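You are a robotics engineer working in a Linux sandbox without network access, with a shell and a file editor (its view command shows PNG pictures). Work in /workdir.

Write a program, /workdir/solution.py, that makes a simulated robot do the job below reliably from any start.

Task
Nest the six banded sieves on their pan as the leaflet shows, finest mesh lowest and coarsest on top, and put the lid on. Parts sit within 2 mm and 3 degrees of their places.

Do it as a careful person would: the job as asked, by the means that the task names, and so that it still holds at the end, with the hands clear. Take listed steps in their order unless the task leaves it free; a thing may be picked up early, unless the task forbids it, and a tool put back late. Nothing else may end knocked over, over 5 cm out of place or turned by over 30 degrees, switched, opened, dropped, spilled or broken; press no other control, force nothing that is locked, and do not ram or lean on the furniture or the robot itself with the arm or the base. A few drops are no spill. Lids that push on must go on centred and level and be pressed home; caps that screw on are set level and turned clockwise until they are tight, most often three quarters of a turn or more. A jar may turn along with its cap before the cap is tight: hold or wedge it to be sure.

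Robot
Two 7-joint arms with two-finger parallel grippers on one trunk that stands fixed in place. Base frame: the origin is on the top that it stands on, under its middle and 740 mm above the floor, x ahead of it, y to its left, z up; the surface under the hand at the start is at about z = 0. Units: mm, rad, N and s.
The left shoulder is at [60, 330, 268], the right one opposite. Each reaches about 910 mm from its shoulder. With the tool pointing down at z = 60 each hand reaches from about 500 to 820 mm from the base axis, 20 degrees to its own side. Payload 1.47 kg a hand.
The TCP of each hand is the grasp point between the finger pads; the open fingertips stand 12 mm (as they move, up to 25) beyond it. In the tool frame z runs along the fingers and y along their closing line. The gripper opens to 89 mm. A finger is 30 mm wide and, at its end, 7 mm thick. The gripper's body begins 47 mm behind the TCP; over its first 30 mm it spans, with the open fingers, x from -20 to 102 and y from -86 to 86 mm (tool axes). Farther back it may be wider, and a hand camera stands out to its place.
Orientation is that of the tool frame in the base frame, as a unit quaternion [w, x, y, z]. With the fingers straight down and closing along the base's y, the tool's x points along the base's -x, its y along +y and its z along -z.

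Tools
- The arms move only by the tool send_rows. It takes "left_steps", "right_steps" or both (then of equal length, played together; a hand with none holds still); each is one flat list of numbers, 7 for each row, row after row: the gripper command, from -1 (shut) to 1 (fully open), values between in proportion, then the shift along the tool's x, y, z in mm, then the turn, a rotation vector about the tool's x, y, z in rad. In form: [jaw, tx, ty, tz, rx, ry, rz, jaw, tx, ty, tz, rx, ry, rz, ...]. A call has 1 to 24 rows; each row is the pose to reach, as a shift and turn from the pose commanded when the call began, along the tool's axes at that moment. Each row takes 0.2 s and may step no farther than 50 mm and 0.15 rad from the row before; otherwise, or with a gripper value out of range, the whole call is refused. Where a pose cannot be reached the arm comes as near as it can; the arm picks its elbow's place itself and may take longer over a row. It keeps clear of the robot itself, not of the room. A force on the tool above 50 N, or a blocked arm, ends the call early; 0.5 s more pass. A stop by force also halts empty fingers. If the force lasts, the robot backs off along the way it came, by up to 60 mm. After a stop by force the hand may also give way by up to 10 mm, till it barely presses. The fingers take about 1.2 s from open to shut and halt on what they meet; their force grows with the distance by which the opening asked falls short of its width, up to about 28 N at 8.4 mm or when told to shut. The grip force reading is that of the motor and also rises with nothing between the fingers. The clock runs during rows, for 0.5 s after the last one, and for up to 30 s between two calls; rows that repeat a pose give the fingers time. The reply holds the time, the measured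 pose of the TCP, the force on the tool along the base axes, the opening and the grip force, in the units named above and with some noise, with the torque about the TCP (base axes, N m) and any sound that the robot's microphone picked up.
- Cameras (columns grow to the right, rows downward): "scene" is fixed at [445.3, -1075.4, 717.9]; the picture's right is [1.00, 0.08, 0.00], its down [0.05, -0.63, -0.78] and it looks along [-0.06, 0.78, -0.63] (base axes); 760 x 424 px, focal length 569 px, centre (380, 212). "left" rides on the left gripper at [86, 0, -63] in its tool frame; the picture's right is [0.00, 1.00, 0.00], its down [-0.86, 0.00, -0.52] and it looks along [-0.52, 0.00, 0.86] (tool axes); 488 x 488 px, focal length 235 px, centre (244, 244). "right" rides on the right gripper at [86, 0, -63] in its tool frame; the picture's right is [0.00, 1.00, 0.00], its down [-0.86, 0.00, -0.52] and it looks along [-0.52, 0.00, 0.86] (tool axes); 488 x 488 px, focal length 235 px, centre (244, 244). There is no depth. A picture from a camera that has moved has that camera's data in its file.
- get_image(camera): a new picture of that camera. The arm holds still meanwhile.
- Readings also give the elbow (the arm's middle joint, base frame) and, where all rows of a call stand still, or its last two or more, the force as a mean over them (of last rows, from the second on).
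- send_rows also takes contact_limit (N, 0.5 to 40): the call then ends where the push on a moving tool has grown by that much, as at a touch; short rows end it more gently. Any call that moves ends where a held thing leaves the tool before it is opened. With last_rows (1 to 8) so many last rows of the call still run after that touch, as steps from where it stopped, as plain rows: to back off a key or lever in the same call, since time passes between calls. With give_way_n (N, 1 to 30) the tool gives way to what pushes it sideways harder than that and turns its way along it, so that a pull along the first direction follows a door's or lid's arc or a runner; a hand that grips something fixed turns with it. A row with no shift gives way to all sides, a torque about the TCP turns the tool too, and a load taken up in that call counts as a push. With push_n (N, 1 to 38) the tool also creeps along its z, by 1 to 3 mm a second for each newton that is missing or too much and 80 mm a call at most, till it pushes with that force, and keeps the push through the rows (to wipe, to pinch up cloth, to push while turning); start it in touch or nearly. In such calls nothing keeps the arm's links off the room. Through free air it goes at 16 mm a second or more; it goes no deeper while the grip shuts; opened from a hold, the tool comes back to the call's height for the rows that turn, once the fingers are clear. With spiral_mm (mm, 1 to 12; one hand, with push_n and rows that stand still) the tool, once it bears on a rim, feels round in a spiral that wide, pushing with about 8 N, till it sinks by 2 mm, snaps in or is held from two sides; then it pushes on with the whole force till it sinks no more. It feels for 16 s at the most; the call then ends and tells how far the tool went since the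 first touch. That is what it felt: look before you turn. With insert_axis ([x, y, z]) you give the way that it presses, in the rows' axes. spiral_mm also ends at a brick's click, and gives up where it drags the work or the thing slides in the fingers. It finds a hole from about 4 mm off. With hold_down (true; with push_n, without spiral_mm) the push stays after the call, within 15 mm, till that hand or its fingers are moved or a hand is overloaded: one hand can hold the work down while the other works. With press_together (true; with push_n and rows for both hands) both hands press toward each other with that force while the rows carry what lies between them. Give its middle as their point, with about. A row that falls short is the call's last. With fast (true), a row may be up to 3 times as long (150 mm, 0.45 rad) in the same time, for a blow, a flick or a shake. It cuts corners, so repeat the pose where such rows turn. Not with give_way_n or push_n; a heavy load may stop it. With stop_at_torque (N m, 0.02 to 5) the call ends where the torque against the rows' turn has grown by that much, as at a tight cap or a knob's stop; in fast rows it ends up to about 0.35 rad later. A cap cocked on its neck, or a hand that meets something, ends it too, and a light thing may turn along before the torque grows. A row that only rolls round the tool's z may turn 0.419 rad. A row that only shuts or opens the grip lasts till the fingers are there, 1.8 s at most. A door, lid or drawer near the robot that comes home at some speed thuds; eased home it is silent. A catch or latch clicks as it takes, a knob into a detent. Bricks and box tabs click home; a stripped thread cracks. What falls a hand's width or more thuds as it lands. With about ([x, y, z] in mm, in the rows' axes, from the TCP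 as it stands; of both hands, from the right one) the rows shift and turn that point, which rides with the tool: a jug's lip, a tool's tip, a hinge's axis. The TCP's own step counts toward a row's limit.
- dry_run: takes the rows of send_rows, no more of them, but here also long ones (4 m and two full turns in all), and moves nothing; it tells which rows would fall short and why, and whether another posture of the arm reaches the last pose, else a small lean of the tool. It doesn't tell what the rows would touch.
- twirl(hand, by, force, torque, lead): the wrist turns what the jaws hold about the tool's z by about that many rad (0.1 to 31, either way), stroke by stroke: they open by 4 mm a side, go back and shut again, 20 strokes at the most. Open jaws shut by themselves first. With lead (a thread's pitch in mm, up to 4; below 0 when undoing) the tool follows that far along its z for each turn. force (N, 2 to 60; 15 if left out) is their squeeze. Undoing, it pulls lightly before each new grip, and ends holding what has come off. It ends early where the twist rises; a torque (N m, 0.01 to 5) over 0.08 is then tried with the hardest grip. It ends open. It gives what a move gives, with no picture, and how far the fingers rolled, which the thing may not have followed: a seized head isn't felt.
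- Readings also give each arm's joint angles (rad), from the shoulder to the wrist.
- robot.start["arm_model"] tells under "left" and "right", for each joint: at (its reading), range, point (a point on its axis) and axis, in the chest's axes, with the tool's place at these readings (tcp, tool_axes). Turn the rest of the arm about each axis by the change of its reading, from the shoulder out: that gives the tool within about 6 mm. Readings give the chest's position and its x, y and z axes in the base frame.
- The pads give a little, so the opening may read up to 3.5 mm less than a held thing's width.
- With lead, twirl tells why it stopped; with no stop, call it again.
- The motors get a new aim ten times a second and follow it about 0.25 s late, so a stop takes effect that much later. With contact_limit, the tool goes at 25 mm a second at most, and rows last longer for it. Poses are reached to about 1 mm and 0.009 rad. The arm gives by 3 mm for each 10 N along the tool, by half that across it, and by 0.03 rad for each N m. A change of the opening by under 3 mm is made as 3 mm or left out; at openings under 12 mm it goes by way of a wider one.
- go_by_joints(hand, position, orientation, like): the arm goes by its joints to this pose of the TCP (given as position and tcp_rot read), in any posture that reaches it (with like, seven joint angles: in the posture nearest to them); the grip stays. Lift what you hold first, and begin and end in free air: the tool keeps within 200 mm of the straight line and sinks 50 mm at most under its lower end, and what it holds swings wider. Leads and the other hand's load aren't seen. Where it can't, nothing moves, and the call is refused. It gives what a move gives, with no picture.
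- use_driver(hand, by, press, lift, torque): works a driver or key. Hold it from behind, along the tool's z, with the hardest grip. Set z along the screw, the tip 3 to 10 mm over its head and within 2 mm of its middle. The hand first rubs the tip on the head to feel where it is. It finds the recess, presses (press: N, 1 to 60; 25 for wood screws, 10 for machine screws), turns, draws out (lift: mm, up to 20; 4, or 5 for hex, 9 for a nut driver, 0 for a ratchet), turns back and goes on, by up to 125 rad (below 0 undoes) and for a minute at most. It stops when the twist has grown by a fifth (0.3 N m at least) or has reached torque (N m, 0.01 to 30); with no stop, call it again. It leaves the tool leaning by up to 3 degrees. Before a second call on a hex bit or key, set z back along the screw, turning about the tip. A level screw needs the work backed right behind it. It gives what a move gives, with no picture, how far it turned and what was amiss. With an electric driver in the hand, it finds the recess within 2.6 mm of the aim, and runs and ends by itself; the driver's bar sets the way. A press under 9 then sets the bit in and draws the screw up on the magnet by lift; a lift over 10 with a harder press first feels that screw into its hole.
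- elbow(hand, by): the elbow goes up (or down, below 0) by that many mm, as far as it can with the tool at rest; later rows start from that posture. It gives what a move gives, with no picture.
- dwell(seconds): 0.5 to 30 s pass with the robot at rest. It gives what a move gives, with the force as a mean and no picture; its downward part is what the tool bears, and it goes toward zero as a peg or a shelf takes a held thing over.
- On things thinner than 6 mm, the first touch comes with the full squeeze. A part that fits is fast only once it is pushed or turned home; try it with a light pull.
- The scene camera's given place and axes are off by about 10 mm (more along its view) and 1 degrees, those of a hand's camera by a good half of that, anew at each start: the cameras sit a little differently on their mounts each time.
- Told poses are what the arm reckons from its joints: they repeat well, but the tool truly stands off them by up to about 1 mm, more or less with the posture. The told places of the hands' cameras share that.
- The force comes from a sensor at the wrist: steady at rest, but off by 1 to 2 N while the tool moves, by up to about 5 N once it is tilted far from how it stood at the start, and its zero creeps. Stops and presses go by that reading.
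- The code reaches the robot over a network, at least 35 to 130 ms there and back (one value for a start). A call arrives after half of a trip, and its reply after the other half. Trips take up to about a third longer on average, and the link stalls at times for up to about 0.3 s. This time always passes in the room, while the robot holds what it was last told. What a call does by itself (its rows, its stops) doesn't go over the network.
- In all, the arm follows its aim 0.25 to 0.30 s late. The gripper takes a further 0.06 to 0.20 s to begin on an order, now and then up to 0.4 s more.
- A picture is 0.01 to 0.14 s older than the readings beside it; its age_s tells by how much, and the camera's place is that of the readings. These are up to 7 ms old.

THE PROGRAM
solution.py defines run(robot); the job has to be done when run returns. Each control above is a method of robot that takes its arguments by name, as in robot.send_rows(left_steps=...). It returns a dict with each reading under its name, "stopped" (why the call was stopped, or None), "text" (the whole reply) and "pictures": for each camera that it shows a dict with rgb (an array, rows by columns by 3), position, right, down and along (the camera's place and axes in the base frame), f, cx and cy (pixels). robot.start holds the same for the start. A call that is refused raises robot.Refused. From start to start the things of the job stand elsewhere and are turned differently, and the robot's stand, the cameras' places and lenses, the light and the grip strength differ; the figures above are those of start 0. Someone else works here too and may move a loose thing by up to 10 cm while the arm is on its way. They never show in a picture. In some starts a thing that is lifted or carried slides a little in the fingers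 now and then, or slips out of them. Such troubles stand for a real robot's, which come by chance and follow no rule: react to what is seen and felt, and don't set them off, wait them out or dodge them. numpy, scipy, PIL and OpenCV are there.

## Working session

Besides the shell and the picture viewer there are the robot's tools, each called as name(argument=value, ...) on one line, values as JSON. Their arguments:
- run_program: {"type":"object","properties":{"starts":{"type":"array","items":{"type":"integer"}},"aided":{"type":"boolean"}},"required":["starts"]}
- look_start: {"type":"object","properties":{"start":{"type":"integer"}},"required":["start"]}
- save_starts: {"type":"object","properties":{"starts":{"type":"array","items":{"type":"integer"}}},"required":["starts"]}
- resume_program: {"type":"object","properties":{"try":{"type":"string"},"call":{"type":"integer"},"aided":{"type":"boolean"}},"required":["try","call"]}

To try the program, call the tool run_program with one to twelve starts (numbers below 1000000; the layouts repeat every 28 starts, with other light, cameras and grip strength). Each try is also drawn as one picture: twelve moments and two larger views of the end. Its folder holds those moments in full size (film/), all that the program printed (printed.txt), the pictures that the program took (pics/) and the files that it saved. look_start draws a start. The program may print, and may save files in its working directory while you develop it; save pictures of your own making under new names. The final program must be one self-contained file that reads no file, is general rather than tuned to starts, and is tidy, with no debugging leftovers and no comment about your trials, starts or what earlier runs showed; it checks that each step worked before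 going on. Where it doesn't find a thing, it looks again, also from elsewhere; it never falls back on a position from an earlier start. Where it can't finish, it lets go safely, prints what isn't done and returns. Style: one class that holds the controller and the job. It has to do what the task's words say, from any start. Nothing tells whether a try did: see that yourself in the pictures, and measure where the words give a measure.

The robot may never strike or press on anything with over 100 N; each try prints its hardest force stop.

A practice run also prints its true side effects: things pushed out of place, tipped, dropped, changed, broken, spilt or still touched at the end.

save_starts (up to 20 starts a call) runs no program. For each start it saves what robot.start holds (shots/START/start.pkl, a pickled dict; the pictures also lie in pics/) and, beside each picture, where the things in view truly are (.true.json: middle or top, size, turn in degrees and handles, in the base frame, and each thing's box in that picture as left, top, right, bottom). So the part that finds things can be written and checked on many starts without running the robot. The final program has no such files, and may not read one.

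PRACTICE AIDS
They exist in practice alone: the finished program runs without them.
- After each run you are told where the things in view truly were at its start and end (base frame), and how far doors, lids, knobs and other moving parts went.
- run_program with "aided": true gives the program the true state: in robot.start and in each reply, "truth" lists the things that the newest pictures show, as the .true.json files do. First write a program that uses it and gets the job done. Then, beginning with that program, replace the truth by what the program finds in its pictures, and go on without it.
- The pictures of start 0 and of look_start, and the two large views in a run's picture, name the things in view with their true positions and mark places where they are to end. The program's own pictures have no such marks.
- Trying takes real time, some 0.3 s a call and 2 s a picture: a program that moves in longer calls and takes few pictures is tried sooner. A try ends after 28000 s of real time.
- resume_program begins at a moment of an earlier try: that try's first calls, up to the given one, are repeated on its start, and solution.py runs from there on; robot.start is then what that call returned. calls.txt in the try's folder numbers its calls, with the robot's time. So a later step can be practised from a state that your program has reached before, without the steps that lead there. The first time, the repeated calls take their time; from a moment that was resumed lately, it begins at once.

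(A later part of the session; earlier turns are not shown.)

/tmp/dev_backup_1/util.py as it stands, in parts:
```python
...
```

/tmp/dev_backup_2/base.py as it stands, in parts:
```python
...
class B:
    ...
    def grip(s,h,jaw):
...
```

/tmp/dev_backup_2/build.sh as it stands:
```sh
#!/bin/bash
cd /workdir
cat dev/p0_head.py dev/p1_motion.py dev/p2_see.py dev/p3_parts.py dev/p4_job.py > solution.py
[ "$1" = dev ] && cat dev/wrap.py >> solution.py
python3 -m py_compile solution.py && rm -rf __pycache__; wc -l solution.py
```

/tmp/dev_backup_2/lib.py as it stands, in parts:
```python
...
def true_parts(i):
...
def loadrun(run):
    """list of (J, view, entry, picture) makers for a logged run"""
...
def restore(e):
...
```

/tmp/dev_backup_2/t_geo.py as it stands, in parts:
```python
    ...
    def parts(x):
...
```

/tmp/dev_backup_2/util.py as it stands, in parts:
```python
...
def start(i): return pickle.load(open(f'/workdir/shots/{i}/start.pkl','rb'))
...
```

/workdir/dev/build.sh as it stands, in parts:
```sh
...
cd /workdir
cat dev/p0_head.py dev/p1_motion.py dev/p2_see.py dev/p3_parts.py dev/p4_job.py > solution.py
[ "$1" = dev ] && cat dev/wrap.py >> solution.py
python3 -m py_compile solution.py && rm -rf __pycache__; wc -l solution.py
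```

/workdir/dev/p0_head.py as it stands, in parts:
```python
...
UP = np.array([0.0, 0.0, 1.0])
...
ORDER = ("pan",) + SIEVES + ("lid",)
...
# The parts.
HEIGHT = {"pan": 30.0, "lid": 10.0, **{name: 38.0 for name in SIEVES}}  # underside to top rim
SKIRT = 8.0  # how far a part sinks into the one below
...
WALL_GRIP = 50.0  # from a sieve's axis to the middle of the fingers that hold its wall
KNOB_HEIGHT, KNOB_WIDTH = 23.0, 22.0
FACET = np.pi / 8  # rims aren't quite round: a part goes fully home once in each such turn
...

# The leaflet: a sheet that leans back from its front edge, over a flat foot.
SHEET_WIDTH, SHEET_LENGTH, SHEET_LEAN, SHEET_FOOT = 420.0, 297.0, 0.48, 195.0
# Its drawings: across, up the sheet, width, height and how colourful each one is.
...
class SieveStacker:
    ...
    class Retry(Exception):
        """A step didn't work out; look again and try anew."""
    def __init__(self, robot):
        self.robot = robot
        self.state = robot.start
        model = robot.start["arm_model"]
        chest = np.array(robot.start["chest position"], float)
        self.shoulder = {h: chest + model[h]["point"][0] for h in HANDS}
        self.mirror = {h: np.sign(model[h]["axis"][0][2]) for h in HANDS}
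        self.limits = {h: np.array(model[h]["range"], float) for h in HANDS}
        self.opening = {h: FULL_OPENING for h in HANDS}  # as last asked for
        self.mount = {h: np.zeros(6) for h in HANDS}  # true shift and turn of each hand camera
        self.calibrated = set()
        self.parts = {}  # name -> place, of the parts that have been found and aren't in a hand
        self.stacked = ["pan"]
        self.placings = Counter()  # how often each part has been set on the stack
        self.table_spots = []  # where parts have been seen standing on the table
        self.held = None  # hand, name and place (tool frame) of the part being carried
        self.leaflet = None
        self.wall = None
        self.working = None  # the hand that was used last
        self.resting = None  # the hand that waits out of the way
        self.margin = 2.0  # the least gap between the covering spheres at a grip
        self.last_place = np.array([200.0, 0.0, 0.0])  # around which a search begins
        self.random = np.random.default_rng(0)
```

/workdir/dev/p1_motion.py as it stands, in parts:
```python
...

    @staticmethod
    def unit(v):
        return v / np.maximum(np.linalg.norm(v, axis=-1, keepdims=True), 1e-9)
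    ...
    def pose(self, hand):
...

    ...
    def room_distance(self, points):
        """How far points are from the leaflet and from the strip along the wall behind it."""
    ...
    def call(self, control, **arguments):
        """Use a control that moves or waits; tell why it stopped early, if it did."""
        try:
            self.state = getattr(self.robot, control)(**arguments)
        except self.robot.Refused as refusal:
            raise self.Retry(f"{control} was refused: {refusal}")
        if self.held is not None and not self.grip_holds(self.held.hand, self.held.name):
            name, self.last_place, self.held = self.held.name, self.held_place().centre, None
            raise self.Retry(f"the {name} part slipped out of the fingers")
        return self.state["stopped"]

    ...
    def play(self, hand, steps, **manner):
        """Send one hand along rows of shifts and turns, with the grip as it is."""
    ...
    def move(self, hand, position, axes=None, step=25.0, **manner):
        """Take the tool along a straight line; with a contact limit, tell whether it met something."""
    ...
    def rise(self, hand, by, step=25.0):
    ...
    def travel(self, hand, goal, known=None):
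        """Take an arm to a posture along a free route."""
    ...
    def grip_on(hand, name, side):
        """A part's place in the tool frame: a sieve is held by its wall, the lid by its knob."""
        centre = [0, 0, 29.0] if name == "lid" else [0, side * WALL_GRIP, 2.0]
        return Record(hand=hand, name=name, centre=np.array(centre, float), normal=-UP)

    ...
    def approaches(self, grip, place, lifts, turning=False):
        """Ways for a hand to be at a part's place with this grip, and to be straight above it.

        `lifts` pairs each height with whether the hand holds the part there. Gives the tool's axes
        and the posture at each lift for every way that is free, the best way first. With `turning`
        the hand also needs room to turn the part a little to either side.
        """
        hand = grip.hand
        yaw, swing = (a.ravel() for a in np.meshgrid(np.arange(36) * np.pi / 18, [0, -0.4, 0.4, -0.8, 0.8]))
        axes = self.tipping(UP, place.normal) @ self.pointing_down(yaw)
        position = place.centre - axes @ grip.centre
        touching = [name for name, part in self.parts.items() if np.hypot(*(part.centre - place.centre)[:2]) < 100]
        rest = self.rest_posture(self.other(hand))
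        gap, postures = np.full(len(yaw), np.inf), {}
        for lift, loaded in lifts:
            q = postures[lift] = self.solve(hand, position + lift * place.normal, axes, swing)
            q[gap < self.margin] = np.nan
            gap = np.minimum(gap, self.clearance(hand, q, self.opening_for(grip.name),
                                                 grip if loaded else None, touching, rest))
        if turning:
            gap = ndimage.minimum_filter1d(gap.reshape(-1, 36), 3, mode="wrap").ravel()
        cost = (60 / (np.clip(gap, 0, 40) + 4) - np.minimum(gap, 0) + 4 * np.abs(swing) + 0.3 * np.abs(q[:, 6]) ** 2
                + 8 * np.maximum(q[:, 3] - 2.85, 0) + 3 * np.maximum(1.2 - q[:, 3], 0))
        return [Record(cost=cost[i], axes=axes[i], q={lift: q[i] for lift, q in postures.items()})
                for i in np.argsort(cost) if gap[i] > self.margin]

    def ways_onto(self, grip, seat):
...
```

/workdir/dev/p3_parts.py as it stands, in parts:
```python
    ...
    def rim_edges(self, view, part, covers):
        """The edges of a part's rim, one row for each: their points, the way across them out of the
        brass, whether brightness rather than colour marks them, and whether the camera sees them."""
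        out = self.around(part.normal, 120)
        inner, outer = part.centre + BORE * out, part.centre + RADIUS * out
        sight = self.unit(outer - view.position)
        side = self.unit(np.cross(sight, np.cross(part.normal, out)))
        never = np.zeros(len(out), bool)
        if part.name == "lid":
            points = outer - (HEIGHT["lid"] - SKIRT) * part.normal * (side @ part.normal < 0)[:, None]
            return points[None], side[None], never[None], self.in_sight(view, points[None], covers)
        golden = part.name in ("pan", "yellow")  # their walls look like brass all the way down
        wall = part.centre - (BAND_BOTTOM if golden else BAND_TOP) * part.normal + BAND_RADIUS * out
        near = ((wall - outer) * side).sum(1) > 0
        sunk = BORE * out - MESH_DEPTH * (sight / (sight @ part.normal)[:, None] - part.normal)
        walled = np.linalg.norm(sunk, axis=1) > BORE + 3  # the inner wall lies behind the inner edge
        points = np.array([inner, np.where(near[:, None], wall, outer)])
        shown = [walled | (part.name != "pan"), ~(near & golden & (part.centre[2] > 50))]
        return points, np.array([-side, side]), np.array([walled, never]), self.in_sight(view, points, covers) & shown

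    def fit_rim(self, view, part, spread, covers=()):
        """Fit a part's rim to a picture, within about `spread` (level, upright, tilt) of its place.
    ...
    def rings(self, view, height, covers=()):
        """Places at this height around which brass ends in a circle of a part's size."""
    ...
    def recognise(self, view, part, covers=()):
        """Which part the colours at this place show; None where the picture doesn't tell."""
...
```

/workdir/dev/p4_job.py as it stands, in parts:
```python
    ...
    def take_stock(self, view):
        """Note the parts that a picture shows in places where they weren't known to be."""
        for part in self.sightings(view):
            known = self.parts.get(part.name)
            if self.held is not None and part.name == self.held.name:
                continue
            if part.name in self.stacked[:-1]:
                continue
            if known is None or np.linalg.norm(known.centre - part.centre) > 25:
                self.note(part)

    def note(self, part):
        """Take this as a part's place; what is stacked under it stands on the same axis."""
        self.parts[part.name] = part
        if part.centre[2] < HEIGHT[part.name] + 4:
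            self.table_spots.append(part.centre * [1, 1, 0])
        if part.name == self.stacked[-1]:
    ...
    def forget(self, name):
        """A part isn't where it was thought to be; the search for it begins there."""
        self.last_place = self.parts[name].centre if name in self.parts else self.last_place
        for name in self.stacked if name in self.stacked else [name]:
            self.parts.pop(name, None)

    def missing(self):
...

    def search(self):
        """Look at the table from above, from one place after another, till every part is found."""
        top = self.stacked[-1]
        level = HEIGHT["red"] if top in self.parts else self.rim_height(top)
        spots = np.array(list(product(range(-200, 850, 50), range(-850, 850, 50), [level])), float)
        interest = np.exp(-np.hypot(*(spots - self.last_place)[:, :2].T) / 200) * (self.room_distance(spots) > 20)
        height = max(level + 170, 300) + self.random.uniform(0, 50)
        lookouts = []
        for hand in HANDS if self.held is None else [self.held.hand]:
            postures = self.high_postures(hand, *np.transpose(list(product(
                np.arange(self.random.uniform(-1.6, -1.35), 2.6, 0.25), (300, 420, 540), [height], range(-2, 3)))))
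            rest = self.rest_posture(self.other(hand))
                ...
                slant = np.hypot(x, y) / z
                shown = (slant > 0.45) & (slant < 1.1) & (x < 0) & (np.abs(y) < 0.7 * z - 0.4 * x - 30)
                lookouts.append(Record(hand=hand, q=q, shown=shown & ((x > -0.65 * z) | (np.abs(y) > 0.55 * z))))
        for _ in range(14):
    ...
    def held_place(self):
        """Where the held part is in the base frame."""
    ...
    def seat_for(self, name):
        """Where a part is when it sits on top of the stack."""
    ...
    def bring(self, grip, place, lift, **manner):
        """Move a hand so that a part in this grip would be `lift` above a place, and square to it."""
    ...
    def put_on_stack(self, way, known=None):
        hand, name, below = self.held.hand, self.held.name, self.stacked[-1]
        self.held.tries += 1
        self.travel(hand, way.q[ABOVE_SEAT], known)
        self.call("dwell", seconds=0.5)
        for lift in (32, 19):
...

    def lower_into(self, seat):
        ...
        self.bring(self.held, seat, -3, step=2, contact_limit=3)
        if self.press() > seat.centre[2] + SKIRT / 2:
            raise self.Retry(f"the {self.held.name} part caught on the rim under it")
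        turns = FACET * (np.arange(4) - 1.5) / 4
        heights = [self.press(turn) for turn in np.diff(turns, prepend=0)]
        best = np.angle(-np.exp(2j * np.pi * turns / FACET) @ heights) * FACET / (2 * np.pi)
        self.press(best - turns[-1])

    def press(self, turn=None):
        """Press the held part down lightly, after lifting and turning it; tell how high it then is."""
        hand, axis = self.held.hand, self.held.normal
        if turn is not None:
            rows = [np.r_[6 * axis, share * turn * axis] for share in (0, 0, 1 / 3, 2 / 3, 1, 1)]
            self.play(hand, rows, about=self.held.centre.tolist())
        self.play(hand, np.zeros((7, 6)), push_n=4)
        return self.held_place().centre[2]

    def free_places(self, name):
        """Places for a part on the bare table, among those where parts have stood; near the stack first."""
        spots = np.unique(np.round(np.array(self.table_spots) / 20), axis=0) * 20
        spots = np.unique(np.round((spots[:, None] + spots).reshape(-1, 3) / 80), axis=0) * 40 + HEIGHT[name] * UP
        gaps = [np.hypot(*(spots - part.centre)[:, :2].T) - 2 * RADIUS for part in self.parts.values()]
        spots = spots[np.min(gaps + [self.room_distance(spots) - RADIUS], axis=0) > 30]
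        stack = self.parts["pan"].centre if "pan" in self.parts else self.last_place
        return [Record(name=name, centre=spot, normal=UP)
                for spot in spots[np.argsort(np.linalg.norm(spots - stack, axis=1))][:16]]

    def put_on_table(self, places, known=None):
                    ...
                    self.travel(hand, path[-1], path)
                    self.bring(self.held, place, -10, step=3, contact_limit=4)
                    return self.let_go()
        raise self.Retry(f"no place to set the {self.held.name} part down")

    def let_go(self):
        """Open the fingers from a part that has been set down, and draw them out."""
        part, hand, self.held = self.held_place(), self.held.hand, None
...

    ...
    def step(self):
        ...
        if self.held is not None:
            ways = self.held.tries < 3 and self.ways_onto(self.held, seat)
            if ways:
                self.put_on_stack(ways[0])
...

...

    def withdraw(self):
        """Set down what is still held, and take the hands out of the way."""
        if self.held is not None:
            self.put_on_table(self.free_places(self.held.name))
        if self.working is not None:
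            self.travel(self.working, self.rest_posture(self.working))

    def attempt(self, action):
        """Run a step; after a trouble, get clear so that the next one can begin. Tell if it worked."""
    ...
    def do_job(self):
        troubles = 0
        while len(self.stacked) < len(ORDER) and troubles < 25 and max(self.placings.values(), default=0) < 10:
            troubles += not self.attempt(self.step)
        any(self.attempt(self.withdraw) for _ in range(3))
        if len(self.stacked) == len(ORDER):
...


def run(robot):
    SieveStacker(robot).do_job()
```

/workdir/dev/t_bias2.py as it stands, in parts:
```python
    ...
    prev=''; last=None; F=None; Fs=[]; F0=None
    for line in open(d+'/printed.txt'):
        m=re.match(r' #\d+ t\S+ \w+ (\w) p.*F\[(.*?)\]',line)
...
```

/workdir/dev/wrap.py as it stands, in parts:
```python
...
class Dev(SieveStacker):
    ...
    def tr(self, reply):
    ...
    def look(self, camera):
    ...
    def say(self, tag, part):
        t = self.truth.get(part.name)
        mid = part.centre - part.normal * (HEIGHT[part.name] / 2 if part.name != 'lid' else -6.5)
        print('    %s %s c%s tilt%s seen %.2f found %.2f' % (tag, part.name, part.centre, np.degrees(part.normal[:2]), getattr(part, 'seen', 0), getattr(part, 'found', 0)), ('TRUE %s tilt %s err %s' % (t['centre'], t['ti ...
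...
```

```bash
cd /workdir; cp -r dev /tmp/dev_backup_3; python3 - <<'E'
import re
def sub(f,a,b,n=1):
    s=open(f).read(); assert s.count(a)>=1,(f,a); assert n!=1 or s.count(a)==1,(f,a,s.count(a)); open(f,'w').write(s.replace(a,b))
p0,p1,p2,p3,p4=['dev/p0_head.py','dev/p1_motion.py','dev/p2_see.py','dev/p3_parts.py','dev/p4_job.py']
sub(p0,'"lid": 10.0,','"lid": 11.0,')
sub(p0,'KNOB_HEIGHT, KNOB_WIDTH = 23.0, 22.0','LID_RADIUS, LID_EDGE = 52.3, 2.0  # of the outline of the lid, and how thick it shows\nKNOB_HEIGHT, KNOB_WIDTH = 22.0, 22.0')
sub(p0,'''
# The leaflet: a sheet''','''
# The places on the table that a search covers.
SEARCH_GRID = np.array(list(product(range(-200, 850, 50), range(-850, 850, 50))), float)

# The leaflet: a sheet''')
sub(p0,'''        self.last_place = np.array([200.0, 0.0, 0.0])  # around which a search begins
''','''        self.fallen = set()  # the parts that have slipped out of the fingers
        self.interest = None  # how much each place of the search grid is worth a look
        self.search_around((self.pose("left")[0] + self.pose("right")[0]) / 2)
''')
sub(p1,'''            name, self.last_place, self.held = self.held.name, self.held_place().centre, None
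            raise self.Retry(f"the {name} part slipped out of the fingers")''','''            part, self.held = self.held_place(), None
            self.fallen.add(part.name)
            self.search_around(part.centre)
            raise self.Retry(f"the {part.name} part slipped out of the fingers")''')
sub(p1,'[0, 0, 29.0]','[0, 0, 28.5]')
sub(p3,'''            points = outer - (HEIGHT["lid"] - SKIRT) * part.normal * (side @ part.normal < 0)[:, None]
''','''            points = part.centre + LID_RADIUS * out - LID_EDGE * np.outer(side @ part.normal < 0, part.normal)
''')
sub(p3,'''    @staticmethod
    def rim_height(name):''','''    def lying_askew(self, view, name):
        """Where a picture shows a fallen part, which may lean on another or lie on the stack."""
        fits = []
        for height in (HEIGHT[name] + 10, HEIGHT[name] + 35, self.rim_height(name) + 5):
            for _, spot in sorted(self.rings(view, height), key=lambda ring: -ring[0])[:5]:
                fit = Record(name=name, centre=spot, normal=UP)
                for spread in ((12, 12, 0.25), (5, 5, 0.1)):
                    fit = fit and self.fit_rim(view, fit, spread)
                if fit and fit.seen > 0.5 and fit.found > 0.75 and self.recognise(view, fit) == name:
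                    fits.append(fit)
        return max(fits, key=lambda fit: fit.found, default=None)

    @staticmethod
    def rim_height(name):''')
sub(p4,'''                self.note(part)

    def note(''','''                self.note(part)
        for name in self.fallen.intersection(self.missing()):
            part = self.lying_askew(view, name)
            if part is not None:
                self.note(part)

    def note(''')
sub(p4,'''        self.last_place = self.parts[name].centre if name in self.parts else self.last_place
''','''        if name in self.parts:
            self.search_around(self.parts[name].centre)
''')
sub(p4,'''    def search(self):
        """Look at the table from above, from one place after another, till every part is found."""
        top = self.stacked[-1]
        level = HEIGHT["red"] if top in self.parts else self.rim_height(top)
        spots = np.array(list(product(range(-200, 850, 50), range(-850, 850, 50), [level])), float)
        interest = np.exp(-np.hypot(*(spots - self.last_place)[:, :2].T) / 200) * (self.room_distance(spots) > 20)
''','''    def search_around(self, place):
        self.interest = np.exp(-np.linalg.norm(SEARCH_GRID - place[:2], axis=1) / 250)

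    def search(self):
        """Look at the table from above, from one place after another, till every part is found."""
        if self.fallen.intersection(self.missing()):
            self.take_stock(self.look(self.working))
        top = self.stacked[-1]
        level = HEIGHT["red"] if top in self.parts else self.rim_height(top)
        spots = np.c_[SEARCH_GRID, np.full(len(SEARCH_GRID), level)]
        interest = self.interest
        interest *= self.room_distance(spots) > 20
''')
sub(p4,'(slant > 0.45) & (slant < 1.1)','(slant > 0.6) & (slant < 1.2)')
sub(p4,'''        if self.press() > seat.centre[2] + SKIRT / 2:
            raise self.Retry(f"the {self.held.name} part caught on the rim under it")
        turns = FACET * (np.arange(4) - 1.5) / 4
        heights = [self.press(turn) for turn in np.diff(turns, prepend=0)]
        best = np.angle(-np.exp(2j * np.pi * turns / FACET) @ heights) * FACET / (2 * np.pi)
        self.press(best - turns[-1])

    def press(self, turn=None):
        """Press the held part down lightly, after lifting and turning it; tell how high it then is."""
        hand, axis = self.held.hand, self.held.normal
        if turn is not None:
            rows = [np.r_[6 * axis, share * turn * axis] for share in (0, 0, 1 / 3, 2 / 3, 1, 1)]
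            self.play(hand, rows, about=self.held.centre.tolist())
        self.play(hand, np.zeros((7, 6)), push_n=4)
        return self.held_place().centre[2]
''','''        if self.press(seat) > SKIRT / 2:
            raise self.Retry(f"the {self.held.name} part caught on the rim under it")
        turns = FACET * (np.arange(4) - 1.5) / 4
        heights = [self.press(seat, turn) for turn in np.diff(turns, prepend=0)]
        best = np.angle(-np.exp(2j * np.pi * turns / FACET) @ heights) * FACET / (2 * np.pi)
        self.press(seat, best - turns[-1])

    def press(self, seat, turn=None):
        """Press the held part down lightly, and tell how far over its seat it stays.

        With a `turn`, it is first lifted a little, centred and turned by that much.
        """
        hand, axis = self.held.hand, self.held.normal
        if turn is not None:
            aside = np.clip(0.5 * (seat.centre - self.held_place().centre), -0.4, 0.4)
            shift = np.r_[aside[:2], 6] @ self.pose(hand)[1]
            rows = [np.r_[shift, share * turn * axis] for share in (0, 0, 1 / 3, 2 / 3, 1, 1)]
            self.play(hand, rows, about=self.held.centre.tolist())
        self.play(hand, np.zeros((7, 6)), push_n=4)
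        return self.held_place().centre[2] - seat.centre[2]
''')
sub(p4,'''        stack = self.parts["pan"].centre if "pan" in self.parts else self.last_place
''','''        stack = self.parts["pan"].centre if "pan" in self.parts else np.mean(self.table_spots, axis=0)
''')
sub(p4,'''        troubles = 0
        while len(self.stacked) < len(ORDER) and troubles < 25 and max(self.placings.values(), default=0) < 10:
            troubles += not self.attempt(self.step)
''','''        for _ in range(70):
            if len(self.stacked) == len(ORDER) or max(self.placings.values(), default=0) > 9:
                break
            self.attempt(self.step)
''')
w='dev/wrap.py'
sub(w,'''    def press(self, turn=None):
        z = super().press(turn); print('    PRESSED', self.held.name, turn and round(np.degrees(turn), 1), '%.2f' % (z - self.seat_for(self.held.name).centre[2])); return z''',
'''    def press(self, seat, turn=None):
        z = super().press(seat, turn); print('    PRESSED', self.held.name, turn and round(np.degrees(turn), 1), '%.2f' % z, (self.held_place().centre - seat.centre)[:2]); return z''')
sub(w,"else -6.5)","else -5.5)")
s=open(w).read(); s=s[:s.index('def run(robot):')]+'''JOB = Dev
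def run(robot):
    import contextlib
    job = JOB(robot); job.tr(robot.start)
    try:
        with open('log.txt', 'w') as f, contextlib.redirect_stdout(f): job.do_job()
    finally:
        pickle.dump(dict(log=job.log, start={k: v for k, v in robot.start.items() if k != 'pictures'}), open('log.pkl', 'wb'))
        lines = open('log.txt').read().splitlines()
        print(' / '.join(l[:48].replace('Trouble: ', '') for l in lines if l.startswith(('Trouble', 'FORCED', 'Traceback')))[-700:], lines[-1][:60])
'''
open(w,'w').write(s)
E
cat > dev/x_drop.py <<'E'

class Forced(Dev):
    """Lets parts fall on purpose, to practise the recovery."""
    done = set()
    rng = None
    def once(self, key, name):
        if self.rng is None: self.rng = np.random.default_rng(int(self.robot.start['pictures']['scene']['rgb'].sum()))
        if key != name or key in self.done: return False
        self.done.add(key); return True
    def drop(self, aside, why):
        h = self.held.hand; a = self.rng.uniform(0, 6.3)
        if aside: self.move(h, self.pose(h)[0] + aside * np.array([np.cos(a), np.sin(a), 0]))
        print('FORCED drop', self.held.name, why, round(aside), self.held_place().centre)
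        self.robot.send_rows(**{h + '_steps': [-0.3, 0, 0, 0, 0, 0, 0] * 5}); self.robot.send_rows(**{h + '_steps': [-1, 0, 0, 0, 0, 0, 0] * 2}); self.n += 2
        self.call('dwell', seconds=0.5)
    def plan_transfer(self, part, seat):
        if part.name == 'red' and not self.placings and part is self.parts.get('red') and seat.centre[2] > 50 and 'relayed' not in self.done: return None
        return super().plan_transfer(part, seat)
    def put_on_table(self, places, known=None):
        print('FORCED table', self.held.name); self.done.add('relayed'); return super().put_on_table(places, known)
    def lower_into(self, seat):
        name = self.held.name
        if self.once('blue', name): self.held.tries = 3; raise self.Retry('forced')
        if self.once('yellow', name): self.rise(self.held.hand, 30); self.drop(self.rng.uniform(0, 3), 'stack')
        if self.once('green', name): self.drop(self.rng.uniform(3, 15), 'stack')
        if self.once('lid', name): self.rise(self.held.hand, 20); self.drop(self.rng.uniform(0, 20), 'stack')
        super().lower_into(seat)
    def pick(self, plan):
        super().pick(plan); h = self.held.hand
        if self.once('white', self.held.name) and 'black' in self.parts:
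            b = self.parts['black']; a = self.rng.uniform(0, 6.3)
            for a in a + np.arange(6):
                place = Record(name='white', centre=b.centre + self.rng.uniform(40, 90) * np.array([np.cos(a), np.sin(a), 0]) + 45 * UP, normal=UP)
                ways = self.ways_onto(self.held, place)
                if ways: self.travel(h, ways[0].q[25]); self.drop(0, 'on black')
        if self.once('black', self.held.name):
            self.rise(h, self.rng.uniform(40, 150)); self.drop(0, 'high')
JOB = Forced
E
sed -i 's#printed.txt#log.txt#' dev/t_bias.py dev/t_bias2.py; dev/build.sh dev; cat dev/x_drop.py >> solution.py; python3 -m py_compile solution.py; rm -rf __pycache__; grep -n last_place dev/p*.py; python3 dev/t_sight.py | head -3
```

```text
1258 solution.py
0 left pan f0.91 e4; lid f1.00 e2; red f0.64 e3; yellow f0.99 e4 MISS green(1.00,0.3) 0.9s
0 right lid f1.00 e7; pan f1.00 e10; red f0.88 e11 MISS yellow(1.00,0.3) white(1.00,0.4) 1.0s
1 left yellow f1.00 e7 MISS green(0.81,0.2) 0.7s
```

run_program(starts=[38,28,30,32,34,37,39,40], aided=true)

```text
start 38: the program ran to its end; ended at 140 s after 89 calls; force stops 0; side effects: ss sieve1 is still touched; picture: runs/011_start38/film.png
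truly, at the start (base frame, mm): red-banded sieve middle [436.0, -354.0, 19.0], turned 176.0 degrees; blue-banded sieve middle [290.0, 83.0, 19.0], turned 171.0 degrees; yellow-banded sieve middle [291.0, -409.0, 19.0], turned -83.0 degrees; green-banded sieve middle [434.0, -123.0, 19.0], turned -93.0 degrees; white-banded sieve middle [145.0, -574.0, 19.0], turned -179.0 degrees; black-banded sieve middle [275.0, -105.0, 19.0], turned -100.0 degrees; small sieve lid middle [552.0, -563.0, 17.0], turned 54.0 degrees; sieve stack leaflet middle [620.0, -251.0, 133.0], turned -89.0 degrees; sealed sample jar middle [710.0, 170.0, 57.0], turned -70.0 degrees; small sieve pan middle [275.0, -250.0, 15.0], turned -90.0 degrees; sealed sample jar middle [690.0, 280.0, 57.0], turned -90.0 degrees
truly, at the end (base frame, mm): red-banded sieve middle [275.0, -250.0, 42.0], turned -77.0 degrees; blue-banded sieve middle [274.0, -250.0, 136.0], turned 131.0 degrees; yellow-banded sieve middle [291.0, -409.0, 19.0], turned -83.0 degrees; green-banded sieve middle [434.0, -123.0, 19.0], turned -93.0 degrees; white-banded sieve middle [145.0, -574.0, 19.0], turned -179.0 degrees; black-banded sieve middle [275.0, -105.0, 19.0], turned -100.0 degrees; small sieve lid middle [552.0, -563.0, 17.0], turned 54.0 degrees; small sieve pan middle [275.0, -250.0, 15.0], turned -90.0 degrees; sieve stack leaflet middle [620.0, -251.0, 133.0], turned -89.0 degrees
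own. / FORCED table blue / no place to set the blue part down. / FORCED table blue / no place to set the blue part down. / FORCED table blue / no place to set the blue part down. / FORCED table blue / no place to set the blue part down. / FORCED table blue / no place to set the blue part down. / FORCED table blue / no place to set the blue part down. / FORCED table blue / no place to set the blue part down. / FORCED table blue / no place to set the blue part down. / FORCED table blue / no place to set the blue part down. / FORCED table blue / no place to set the blue part down. / FORCED table blue / no place to set the blue part down. / FORCED table blue / no place to set the blue part down. Not done. Not seated on the stack: blue, yellow, green, whit

start 28: the program ran to its end; ended at 117 s after 72 calls; force stops 0; side effects: ss sieve1 is still touched; picture: runs/011_start28/film.png
truly, at the start (base frame, mm): red-banded sieve middle [496.0, -139.0, 19.0], turned -85.0 degrees; blue-banded sieve middle [112.0, 80.0, 19.0], turned 132.0 degrees; yellow-banded sieve middle [270.0, -344.0, 19.0], turned 49.0 degrees; green-banded sieve middle [392.0, -9.0, 19.0], turned 32.0 degrees; white-banded sieve middle [392.0, -559.0, 19.0], turned 40.0 degrees; black-banded sieve middle [166.0, -76.0, 19.0], turned -73.0 degrees; small sieve lid middle [678.0, -406.0, 17.0], turned 113.0 degrees; sieve stack leaflet middle [581.0, 65.0, 133.0], turned -43.0 degrees; small sieve pan middle [301.0, -194.0, 15.0], turned -45.0 degrees
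truly, at the end (base frame, mm): red-banded sieve middle [300.0, -194.0, 41.0], turned -46.0 degrees; blue-banded sieve middle [300.0, -195.0, 136.0], turned 74.0 degrees; yellow-banded sieve middle [270.0, -344.0, 19.0], turned 49.0 degrees; green-banded sieve middle [392.0, -9.0, 19.0], turned 32.0 degrees; white-banded sieve middle [392.0, -559.0, 19.0], turned 40.0 degrees; black-banded sieve middle [166.0, -76.0, 19.0], turned -73.0 degrees; small sieve lid middle [678.0, -406.0, 17.0], turned 113.0 degrees; small sieve pan middle [300.0, -194.0, 15.0], turned -45.0 degrees; sieve stack leaflet middle [581.0, 65.0, 133.0], turned -43.0 degrees; sealed sample jar middle [311.0, 410.0, 57.0], turned -25.0 degrees
own. / FORCED table blue / no place to set the blue part down. / FORCED table blue / no place to set the blue part down. / FORCED table blue / no place to set the blue part down. / FORCED table blue / no place to set the blue part down. / FORCED table blue / no place to set the blue part down. / FORCED table blue / no place to set the blue part down. / FORCED table blue / no place to set the blue part down. / FORCED table blue / no place to set the blue part down. / FORCED table blue / no place to set the blue part down. / FORCED table blue / no place to set the blue part down. / FORCED table blue / no place to set the blue part down. / FORCED table blue / no place to set the blue part down. Not done. Not seated on the stack: blue, yellow, green, whit

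start 30: the program ran to its end; ended at 109 s after 71 calls; force stops 0; side effects: ss sieve1 is still touched; picture: runs/011_start30/film.png
truly, at the start (base frame, mm): red-banded sieve middle [496.0, -224.0, 19.0], turned 81.0 degrees; blue-banded sieve middle [116.0, -106.0, 19.0], turned -70.0 degrees; yellow-banded sieve middle [323.0, -375.0, 19.0], turned -142.0 degrees; green-banded sieve middle [327.0, -49.0, 19.0], turned -136.0 degrees; white-banded sieve middle [514.0, -523.0, 19.0], turned -121.0 degrees; black-banded sieve middle [207.0, 32.0, 19.0], turned 27.0 degrees; small sieve lid middle [731.0, -296.0, 17.0], turned 68.0 degrees; sieve stack leaflet middle [565.0, 50.0, 133.0], turned -49.0 degrees; small sieve pan middle [301.0, -194.0, 15.0], turned -45.0 degrees
truly, at the end (base frame, mm): red-banded sieve middle [300.0, -195.0, 41.0], turned 68.0 degrees; blue-banded sieve middle [300.0, -195.0, 136.0], turned -120.0 degrees; yellow-banded sieve middle [323.0, -375.0, 19.0], turned -142.0 degrees; green-banded sieve middle [327.0, -49.0, 19.0], turned -136.0 degrees; white-banded sieve middle [514.0, -523.0, 19.0], turned -121.0 degrees; black-banded sieve middle [207.0, 32.0, 19.0], turned 27.0 degrees; small sieve lid middle [731.0, -296.0, 17.0], turned 68.0 degrees; small sieve pan middle [300.0, -195.0, 15.0], turned -45.0 degrees; sieve stack leaflet middle [565.0, 50.0, 133.0], turned -49.0 degrees; sealed sample jar middle [311.0, 410.0, 57.0], turned -25.0 degrees
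own. / FORCED table blue / no place to set the blue part down. / FORCED table blue / no place to set the blue part down. / FORCED table blue / no place to set the blue part down. / FORCED table blue / no place to set the blue part down. / FORCED table blue / no place to set the blue part down. / FORCED table blue / no place to set the blue part down. / FORCED table blue / no place to set the blue part down. / FORCED table blue / no place to set the blue part down. / FORCED table blue / no place to set the blue part down. / FORCED table blue / no place to set the blue part down. / FORCED table blue / no place to set the blue part down. / FORCED table blue / no place to set the blue part down. Not done. Not seated on the stack: blue, yellow, green, whit

start 32: the program ran to its end; ended at 124 s after 71 calls; force stops 0; side effects: ss sieve1 is still touched; picture: runs/011_start32/film.png
truly, at the start (base frame, mm): red-banded sieve middle [378.0, -380.0, 19.0], turned 45.0 degrees; blue-banded sieve middle [154.0, 114.0, 19.0], turned -59.0 degrees; yellow-banded sieve middle [211.0, -352.0, 19.0], turned 84.0 degrees; green-banded sieve middle [333.0, 162.0, 19.0], turned -99.0 degrees; white-banded sieve middle [194.0, -524.0, 19.0], turned 32.0 degrees; black-banded sieve middle [349.0, -29.0, 19.0], turned -53.0 degrees; small sieve lid middle [388.0, -666.0, 17.0], turned 87.0 degrees; sieve stack leaflet middle [576.0, -281.0, 133.0], turned -92.0 degrees; small sieve pan middle [225.0, -200.0, 15.0], turned -90.0 degrees; sealed sample jar middle [660.0, 220.0, 57.0], turned -70.0 degrees
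truly, at the end (base frame, mm): red-banded sieve middle [225.0, -200.0, 41.0], turned 22.0 degrees; blue-banded sieve middle [225.0, -200.0, 135.0], turned -100.0 degrees; yellow-banded sieve middle [211.0, -352.0, 19.0], turned 84.0 degrees; green-banded sieve middle [333.0, 162.0, 19.0], turned -99.0 degrees; white-banded sieve middle [194.0, -524.0, 19.0], turned 32.0 degrees; black-banded sieve middle [349.0, -29.0, 19.0], turned -53.0 degrees; small sieve lid middle [388.0, -666.0, 17.0], turned 87.0 degrees; small sieve pan middle [225.0, -200.0, 15.0], turned -90.0 degrees; sieve stack leaflet middle [576.0, -281.0, 133.0], turned -92.0 degrees
own. / FORCED table blue / no place to set the blue part down. / FORCED table blue / no place to set the blue part down. / FORCED table blue / no place to set the blue part down. / FORCED table blue / no place to set the blue part down. / FORCED table blue / no place to set the blue part down. / FORCED table blue / no place to set the blue part down. / FORCED table blue / no place to set the blue part down. / FORCED table blue / no place to set the blue part down. / FORCED table blue / no place to set the blue part down. / FORCED table blue / no place to set the blue part down. / FORCED table blue / no place to set the blue part down. / FORCED table blue / no place to set the blue part down. Not done. Not seated on the stack: blue, yellow, green, whit

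start 34: the program ran to its end; ended at 145 s after 93 calls; force stops 0; side effects: ss sieve1 is still touched; picture: runs/011_start34/film.png
truly, at the start (base frame, mm): red-banded sieve middle [419.0, -244.0, 19.0], turned -27.0 degrees; blue-banded sieve middle [383.0, 172.0, 19.0], turned -178.0 degrees; yellow-banded sieve middle [117.0, -161.0, 19.0], turned -168.0 degrees; green-banded sieve middle [161.0, 49.0, 19.0], turned 142.0 degrees; white-banded sieve middle [192.0, -447.0, 19.0], turned -41.0 degrees; black-banded sieve middle [404.0, 34.0, 19.0], turned 99.0 degrees; small sieve lid middle [415.0, -505.0, 17.0], turned 123.0 degrees; sieve stack leaflet middle [634.0, -119.0, 133.0], turned -83.0 degrees; small sieve pan middle [275.0, -150.0, 15.0], turned -90.0 degrees; sealed sample jar middle [710.0, 270.0, 57.0], turned -70.0 degrees
truly, at the end (base frame, mm): red-banded sieve middle [274.0, -150.0, 42.0], turned -56.0 degrees; blue-banded sieve middle [275.0, -150.0, 136.0], turned 140.0 degrees; yellow-banded sieve middle [117.0, -161.0, 19.0], turned -168.0 degrees; green-banded sieve middle [161.0, 49.0, 19.0], turned 142.0 degrees; white-banded sieve middle [192.0, -447.0, 19.0], turned -41.0 degrees; black-banded sieve middle [404.0, 34.0, 19.0], turned 99.0 degrees; small sieve lid middle [415.0, -505.0, 17.0], turned 123.0 degrees; small sieve pan middle [275.0, -149.0, 15.0], turned -91.0 degrees; sieve stack leaflet middle [634.0, -119.0, 133.0], turned -83.0 degrees
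own. / FORCED table blue / no place to set the blue part down. / FORCED table blue / no place to set the blue part down. / FORCED table blue / no place to set the blue part down. / FORCED table blue / no place to set the blue part down. / FORCED table blue / no place to set the blue part down. / FORCED table blue / no place to set the blue part down. / FORCED table blue / no place to set the blue part down. / FORCED table blue / no place to set the blue part down. / FORCED table blue / no place to set the blue part down. / FORCED table blue / no place to set the blue part down. / FORCED table blue / no place to set the blue part down. / FORCED table blue / no place to set the blue part down. Not done. Not seated on the stack: blue, yellow, green, whit

start 37: the program ran to its end; ended at 315 s after 171 calls; force stops 0; side effects: none; picture: runs/011_start37/film.png
truly, at the start (base frame, mm): red-banded sieve middle [340.0, -35.0, 19.0], turned 52.0 degrees; blue-banded sieve middle [32.0, 168.0, 19.0], turned -36.0 degrees; yellow-banded sieve middle [312.0, -223.0, 19.0], turned -45.0 degrees; green-banded sieve middle [170.0, 42.0, 19.0], turned 165.0 degrees; white-banded sieve middle [286.0, -402.0, 19.0], turned -141.0 degrees; black-banded sieve middle [53.0, -133.0, 19.0], turned -47.0 degrees; small sieve lid middle [463.0, -116.0, 17.0], turned -37.0 degrees; sieve stack leaflet middle [541.0, 111.0, 133.0], turned -44.0 degrees; small sieve pan middle [230.0, -124.0, 15.0], turned -45.0 degrees
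truly, at the end (base frame, mm): red-banded sieve middle [340.0, -35.0, 19.0], turned 52.0 degrees; blue-banded sieve middle [32.0, 168.0, 19.0], turned -36.0 degrees; yellow-banded sieve middle [312.0, -223.0, 19.0], turned -45.0 degrees; green-banded sieve middle [170.0, 42.0, 19.0], turned 165.0 degrees; white-banded sieve middle [286.0, -402.0, 19.0], turned -141.0 degrees; black-banded sieve middle [53.0, -133.0, 19.0], turned -47.0 degrees; small sieve lid middle [463.0, -116.0, 17.0], turned -37.0 degrees; sealed sample jar middle [240.0, 481.0, 57.0], turned -25.0 degrees
ring the red part to the sta / no way to bring the red part to the sta / no way to bring the red part to the sta / no way to bring the red part to the sta / no way to bring the red part to the sta / no way to bring the red part to the sta / no way to bring the red part to the sta / no way to bring the red part to the sta / no way to bring the red part to the sta / no way to bring the red part to the sta / no way to bring the red part to the sta / no way to bring the red part to the sta / no way to bring the red part to the sta / no way to bring the red part to the sta / no way to bring the red part to the sta / no way to bring the red part to the sta / no way to bring the red part to the sta Not done. Not seated on the stack: red, blue, yellow, green,

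start 39: the program ran to its end; ended at 175 s after 110 calls; force stops 0; side effects: ss sieve1 is still touched; picture: runs/011_start39/film.png
truly, at the start (base frame, mm): red-banded sieve middle [374.0, -126.0, 19.0], turned -169.0 degrees; blue-banded sieve middle [-31.0, -183.0, 19.0], turned 45.0 degrees; yellow-banded sieve middle [485.0, -354.0, 19.0], turned 43.0 degrees; green-banded sieve middle [142.0, 58.0, 19.0], turned 51.0 degrees; white-banded sieve middle [297.0, -535.0, 19.0], turned 11.0 degrees; black-banded sieve middle [143.0, -198.0, 19.0], turned 52.0 degrees; small sieve lid middle [639.0, -422.0, 17.0], turned 17.0 degrees; sieve stack leaflet middle [548.0, -3.0, 133.0], turned -44.0 degrees; small sieve pan middle [301.0, -265.0, 15.0], turned -45.0 degrees; sealed sample jar middle [311.0, 339.0, 57.0], turned -25.0 degrees
truly, at the end (base frame, mm): red-banded sieve middle [299.0, -265.0, 41.0], turned -136.0 degrees; blue-banded sieve middle [299.0, -265.0, 135.0], turned -104.0 degrees; yellow-banded sieve middle [485.0, -354.0, 19.0], turned 43.0 degrees; green-banded sieve middle [142.0, 58.0, 19.0], turned 51.0 degrees; white-banded sieve middle [297.0, -535.0, 19.0], turned 11.0 degrees; black-banded sieve middle [143.0, -198.0, 19.0], turned 52.0 degrees; small sieve lid middle [639.0, -422.0, 17.0], turned 17.0 degrees; small sieve pan middle [300.0, -265.0, 15.0], turned -45.0 degrees; sieve stack leaflet middle [548.0, -3.0, 133.0], turned -44.0 degrees; sealed sample jar middle [311.0, 339.0, 57.0], turned -25.0 degrees; sealed sample jar middle [219.0, 403.0, 57.0], turned -45.0 degrees
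own. / FORCED table blue / no place to set the blue part down. / FORCED table blue / no place to set the blue part down. / FORCED table blue / no place to set the blue part down. / FORCED table blue / no place to set the blue part down. / FORCED table blue / no place to set the blue part down. / FORCED table blue / no place to set the blue part down. / FORCED table blue / no place to set the blue part down. / FORCED table blue / no place to set the blue part down. / FORCED table blue / no place to set the blue part down. / FORCED table blue / no place to set the blue part down. / FORCED table blue / no place to set the blue part down. / FORCED table blue / no place to set the blue part down. Not done. Not seated on the stack: blue, yellow, green, whit

start 40: the program ran to its end; ended at 316 s after 173 calls; force stops 0; side effects: none; picture: runs/011_start40/film.png
truly, at the start (base frame, mm): red-banded sieve middle [434.0, -157.0, 19.0], turned -84.0 degrees; blue-banded sieve middle [338.0, 376.0, 19.0], turned 14.0 degrees; yellow-banded sieve middle [234.0, -95.0, 19.0], turned 84.0 degrees; green-banded sieve middle [439.0, 205.0, 19.0], turned -126.0 degrees; white-banded sieve middle [191.0, -237.0, 19.0], turned 104.0 degrees; black-banded sieve middle [423.0, 8.0, 19.0], turned 29.0 degrees; small sieve lid middle [397.0, -347.0, 17.0], turned -136.0 degrees; sieve stack leaflet middle [633.0, 97.0, 133.0], turned -90.0 degrees; small sieve pan middle [275.0, 50.0, 15.0], turned -90.0 degrees; moisture tin middle [690.0, -430.0, 19.0], turned -90.0 degrees
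truly, at the end (base frame, mm): red-banded sieve middle [434.0, -157.0, 19.0], turned -84.0 degrees; blue-banded sieve middle [338.0, 376.0, 19.0], turned 14.0 degrees; yellow-banded sieve middle [234.0, -95.0, 19.0], turned 84.0 degrees; green-banded sieve middle [439.0, 205.0, 19.0], turned -126.0 degrees; white-banded sieve middle [191.0, -237.0, 19.0], turned 104.0 degrees; black-banded sieve middle [423.0, 8.0, 19.0], turned 29.0 degrees; small sieve lid middle [397.0, -347.0, 17.0], turned -136.0 degrees
ring the red part to the sta / no way to bring the red part to the sta / no way to bring the red part to the sta / no way to bring the red part to the sta / no way to bring the red part to the sta / no way to bring the red part to the sta / no way to bring the red part to the sta / no way to bring the red part to the sta / no way to bring the red part to the sta / no way to bring the red part to the sta / no way to bring the red part to the sta / no way to bring the red part to the sta / no way to bring the red part to the sta / no way to bring the red part to the sta / no way to bring the red part to the sta / no way to bring the red part to the sta / no way to bring the red part to the sta Not done. Not seated on the stack: red, blue, yellow, green,
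```

```bash
cd /workdir; cat > /tmp/t3.py <<'E'
exec(open('dev/lib.py').read())
for run in ('011_start28','011_start38','011_start32','011_start34'):
    e=loadrun(run)[-1]; J,v,p=restore(e); i=int(run.split('start')[1])%28
    J.table_spots=[p.centre*[1,1,0] for p in true_parts(i).values()]
    P=J.free_places('blue'); print(run,len(P),[(p.centre[:2],len(J.ways_onto(J.held,p))) for p in P])
    print(J.held, J.parts.keys())
E
python3 /tmp/t3.py; grep -n -m3 -B3 -A3 "FORCED table" runs/011_start28/log.txt | cut -c1-160
```

```text
011_start28 9 [(array([ 480., -160.]), 0), (array([ 440., -360.]), 0), (array([ 480., -320.]), 0), (array([240.,  40.]), 0), (array([ 480., -360.]), 0), (array([ 560., -200.]), 0), (array([ 600., -280.]), 0), (array([120.,  80.]), 0), (array([ 560., -480.]), 0)]
namespace(hand='right', name='blue', centre=array([ -0.88, -49.93,   2.88]), normal=array([-0.  , -0.01, -1.  ]), tries=1) dict_keys(['lid', 'yellow', 'pan', 'green', 'black', 'white', 'red'])
011_start38 3 [(array([ 400., -320.]), 0), (array([ 360., -560.]), 0), (array([280.,  80.]), 0)]
namespace(hand='right', name='blue', centre=array([  0.53, -50.38,   4.39]), normal=array([ 0.  , -0.01, -1.  ]), tries=1) dict_keys(['white', 'yellow', 'green', 'pan', 'black', 'lid', 'red'])
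011_start32 5 [(array([ 360., -240.]), 0), (array([200., -40.]), 0), (array([ 360., -320.]), 0), (array([ 320., -440.]), 0), (array([160., 120.]), 0)]
namespace(hand='right', name='blue', centre=array([  0.11, -50.11,   2.48]), normal=array([-0., -0., -1.]), tries=1) dict_keys(['lid', 'white', 'yellow', 'green', 'pan', 'black', 'red'])
011_start34 6 [(array([ 400., -240.]), 0), (array([ 280., -320.]), 0), (array([ 320., -320.]), 0), (array([ 360., -320.]), 0), (array([ 400., -360.]), 0), (array([280., 120.]), 0)]
namespace(hand='left', name='blue', centre=array([ 0.36, 50.29,  3.73]), normal=array([ 0.01,  0.01, -1.  ]), tries=1) dict_keys(['lid', 'white', 'pan', 'black', 'yellow', 'green', 'red'])
64- #34 t60.2 send r p[504.9, -90.6, 39.8] q[0.002, 0.996, -0.088, -0.004] F[0.1, 0.2, 0.3] o23.7 J[ 0.47  0.41  0.02  2.09 -0.01  0.65  0.68]  
65- #35 t61.9 send r p[505.3, -91.3, 39.5] q[0.0, 0.996, -0.087, -0.004] F[0.0, -0.1, 0.2] o4.8 J[ 0.47  0.41  0.02  2.1  -0.01  0.64  0.67]  
66- #36 t63.7 send r p[505.3, -91.1, 109.1] q[0.0, 0.996, -0.087, -0.004] F[0.0, 0.1, -0.8] o4.8 J[ 0.46  0.27  0.03  2.06 -0.    0.82  0.67]  
67:FORCED table red
68-Trouble: no place to set the red part down.
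69- #37 t65.6 go_b r p[283.0, -148.5, 111.6] q[0.002, 0.985, 0.174, 0.0] F[0.0, 0.4, -0.7] o4.8 J[ 0.66 -0.45  0.02  2.83  0.01  0.76  0.33] JERR 0.02  
70- #38 t66.7 dwel r p[283.1, -148.5, 111.2] q[0.002, 0.985, 0.174, 0.0] F[0.1, 0.3, -0.7] o4.8 J[ 0.66 -0.45  0.02  2.83  0.01  0.75  0.33]  
--
127- #71 t114.5 send r p[325.4, -237.6, 110.9] q[-0.004, 0.965, 0.26, -0.002] F[-0.1, 0.2, -1.0] o5.3 J[ 0.33 -0.47 -0.    2.85  0.01  0.76 -0.2 ]  
128-Trouble: forced.
129- #72 t117.2 send r p[325.3, -237.9, 156.9] q[-0.004, 0.965, 0.26, -0.001] F[-0.2, 0.4, -1.1] o5.3 J[ 0.33 -0.58 -0.    2.78  0.01  0.95 -0.2 ]  
130:FORCED table blue
131-Trouble: no place to set the blue part down.
132:FORCED table blue
133-Trouble: no place to set the blue part down.
134-FORCED table blue
135-Trouble: no place to set the blue part down.
```

```bash
cd /workdir; cat > dev/ed.py <<'E'
def sub(f,a,b,n=1):
    s=open(f).read(); assert s.count(a)>=1,(f,a); assert n!=1 or s.count(a)==1,(f,a,s.count(a)); open(f,'w').write(s.replace(a,b))
p0,p1,p2,p3,p4=['dev/p0_head.py','dev/p1_motion.py','dev/p2_see.py','dev/p3_parts.py','dev/p4_job.py']
E
python3 - <<'E'
exec(open('dev/ed.py').read())
sub(p1,'''        touching = [name for name, part in self.parts.items() if np.hypot(*(part.centre - place.centre)[:2]) < 100]
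''','''        touching = [grip.name] + [name for name, part in self.parts.items()
                                  if np.hypot(*(part.centre - place.centre)[:2]) < 100]
''')
sub(p4,'''        spots = np.unique(np.round((spots[:, None] + spots).reshape(-1, 3) / 80), axis=0) * 40 + HEIGHT[name] * UP
''','''        spots = self.random.dirichlet(np.full(len(spots), 1 / len(spots)), 1000) @ spots
        spots = np.unique(np.round(spots / 40), axis=0) * 40 + HEIGHT[name] * UP
''')
sub(p4,'''        self.held.tries += 1
        self.travel''','''        self.travel''')
sub(p4,'''            ways = self.held.tries < 3 and self.ways_onto(self.held, seat)
''','''            self.held.tries += 1
            ways = self.held.tries % 3 and self.ways_onto(self.held, seat)  # now and then, grip it anew
''')
sub(p4,'''                    self.bring(self.held, place, -10, step=3, contact_limit=4)
                    return self.let_go()
''','''                    self.bring(self.held, place, 12, step=10)
                    return self.set_down()
''')
sub(p4,'''    def let_go(self):
''','''    def set_down(self):
        """Lower the held part till something bears it, and let go."""
        hand = self.held.hand
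        drop = self.held_place().centre[2] - HEIGHT[self.held.name] + 8
        self.move(hand, self.pose(hand)[0] - drop * UP, step=3, contact_limit=4)
        self.let_go()

    def let_go(self):
''')
sub(p4,'''    def withdraw(self):
        """Set down what is still held, and take the hands out of the way."""
        if self.held is not None:
            self.put_on_table(self.free_places(self.held.name))
        if self.working''','''    def withdraw(self):
        """Set down what is still held, and take the hands out of the way."""
        if self.held is not None:
            self.attempt(lambda: self.put_on_table(self.free_places(self.held.name)))
        if self.held is not None:
            self.set_down()
        if self.working''')
sub('dev/x_drop.py',"self.held.tries = 3;","self.held.tries = 2;")
E
python3 /tmp/t3.py | cut -c1-400; dev/build.sh dev; cat dev/x_drop.py >> solution.py; python3 -m py_compile solution.py; rm -rf __pycache__; sed -i 's/\[-700:\]/[-420:]/' solution.py dev/wrap.py
```

```text
011_start28 16 [(array([ 440., -200.]), 41), (array([ 440., -160.]), 47), (array([ 440., -240.]), 37), (array([ 440., -280.]), 34), (array([ 480., -200.]), 61), (array([ 480., -160.]), 64), (array([ 480., -240.]), 59), (array([ 440., -320.]), 31), (array([ 480., -120.]), 70), (array([ 480., -280.]), 55), (array([ 440., -360.]), 30), (array([ 480., -320.]), 57), (array([ 520., -200.]), 76), (array(
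namespace(hand='right', name='blue', centre=array([ -0.88, -49.93,   2.88]), normal=array([-0.  , -0.01, -1.  ]), tries=1) dict_keys(['lid', 'yellow', 'pan', 'green', 'black', 'white', 'red'])
011_start38 7 [(array([ 400., -320.]), 44), (array([280.,  40.]), 56), (array([320.,  40.]), 64), (array([ 400., -520.]), 40), (array([ 320., -560.]), 51), (array([280.,  80.]), 70), (array([ 400., -560.]), 52)]
namespace(hand='right', name='blue', centre=array([  0.53, -50.38,   4.39]), normal=array([ 0.  , -0.01, -1.  ]), tries=1) dict_keys(['white', 'yellow', 'green', 'pan', 'black', 'lid', 'red'])
011_start32 16 [(array([160., -80.]), 43), (array([ 360., -240.]), 51), (array([ 360., -280.]), 67), (array([200., -40.]), 62), (array([160., -40.]), 51), (array([ 360., -320.]), 71), (array([200.,   0.]), 42), (array([ 360., -360.]), 71), (array([160.,   0.]), 30), (array([200.,  40.]), 40), (array([ 360., -400.]), 75), (array([160.,  40.]), 24), (array([ 320., -440.]), 77), (array([ 360., -440.]
namespace(hand='right', name='blue', centre=array([  0.11, -50.11,   2.48]), normal=array([-0., -0., -1.]), tries=1) dict_keys(['lid', 'white', 'yellow', 'green', 'pan', 'black', 'red'])
011_start34 14 [(array([ 240., -280.]), 21), (array([ 400., -200.]), 73), (array([ 320., -280.]), 32), (array([ 200., -280.]), 0), (array([ 400., -240.]), 57), (array([ 360., -280.]), 47), (array([ 280., -320.]), 23), (array([ 320., -320.]), 31), (array([ 400., -280.]), 40), (array([ 360., -320.]), 30), (array([ 400., -320.]), 18), (array([ 320., -360.]), 12), (array([ 360., -360.]), 5), (array([ 
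namespace(hand='left', name='blue', centre=array([ 0.36, 50.29,  3.73]), normal=array([ 0.01,  0.01, -1.  ]), tries=1) dict_keys(['lid', 'white', 'pan', 'black', 'yellow', 'green', 'red'])
1269 solution.py
```

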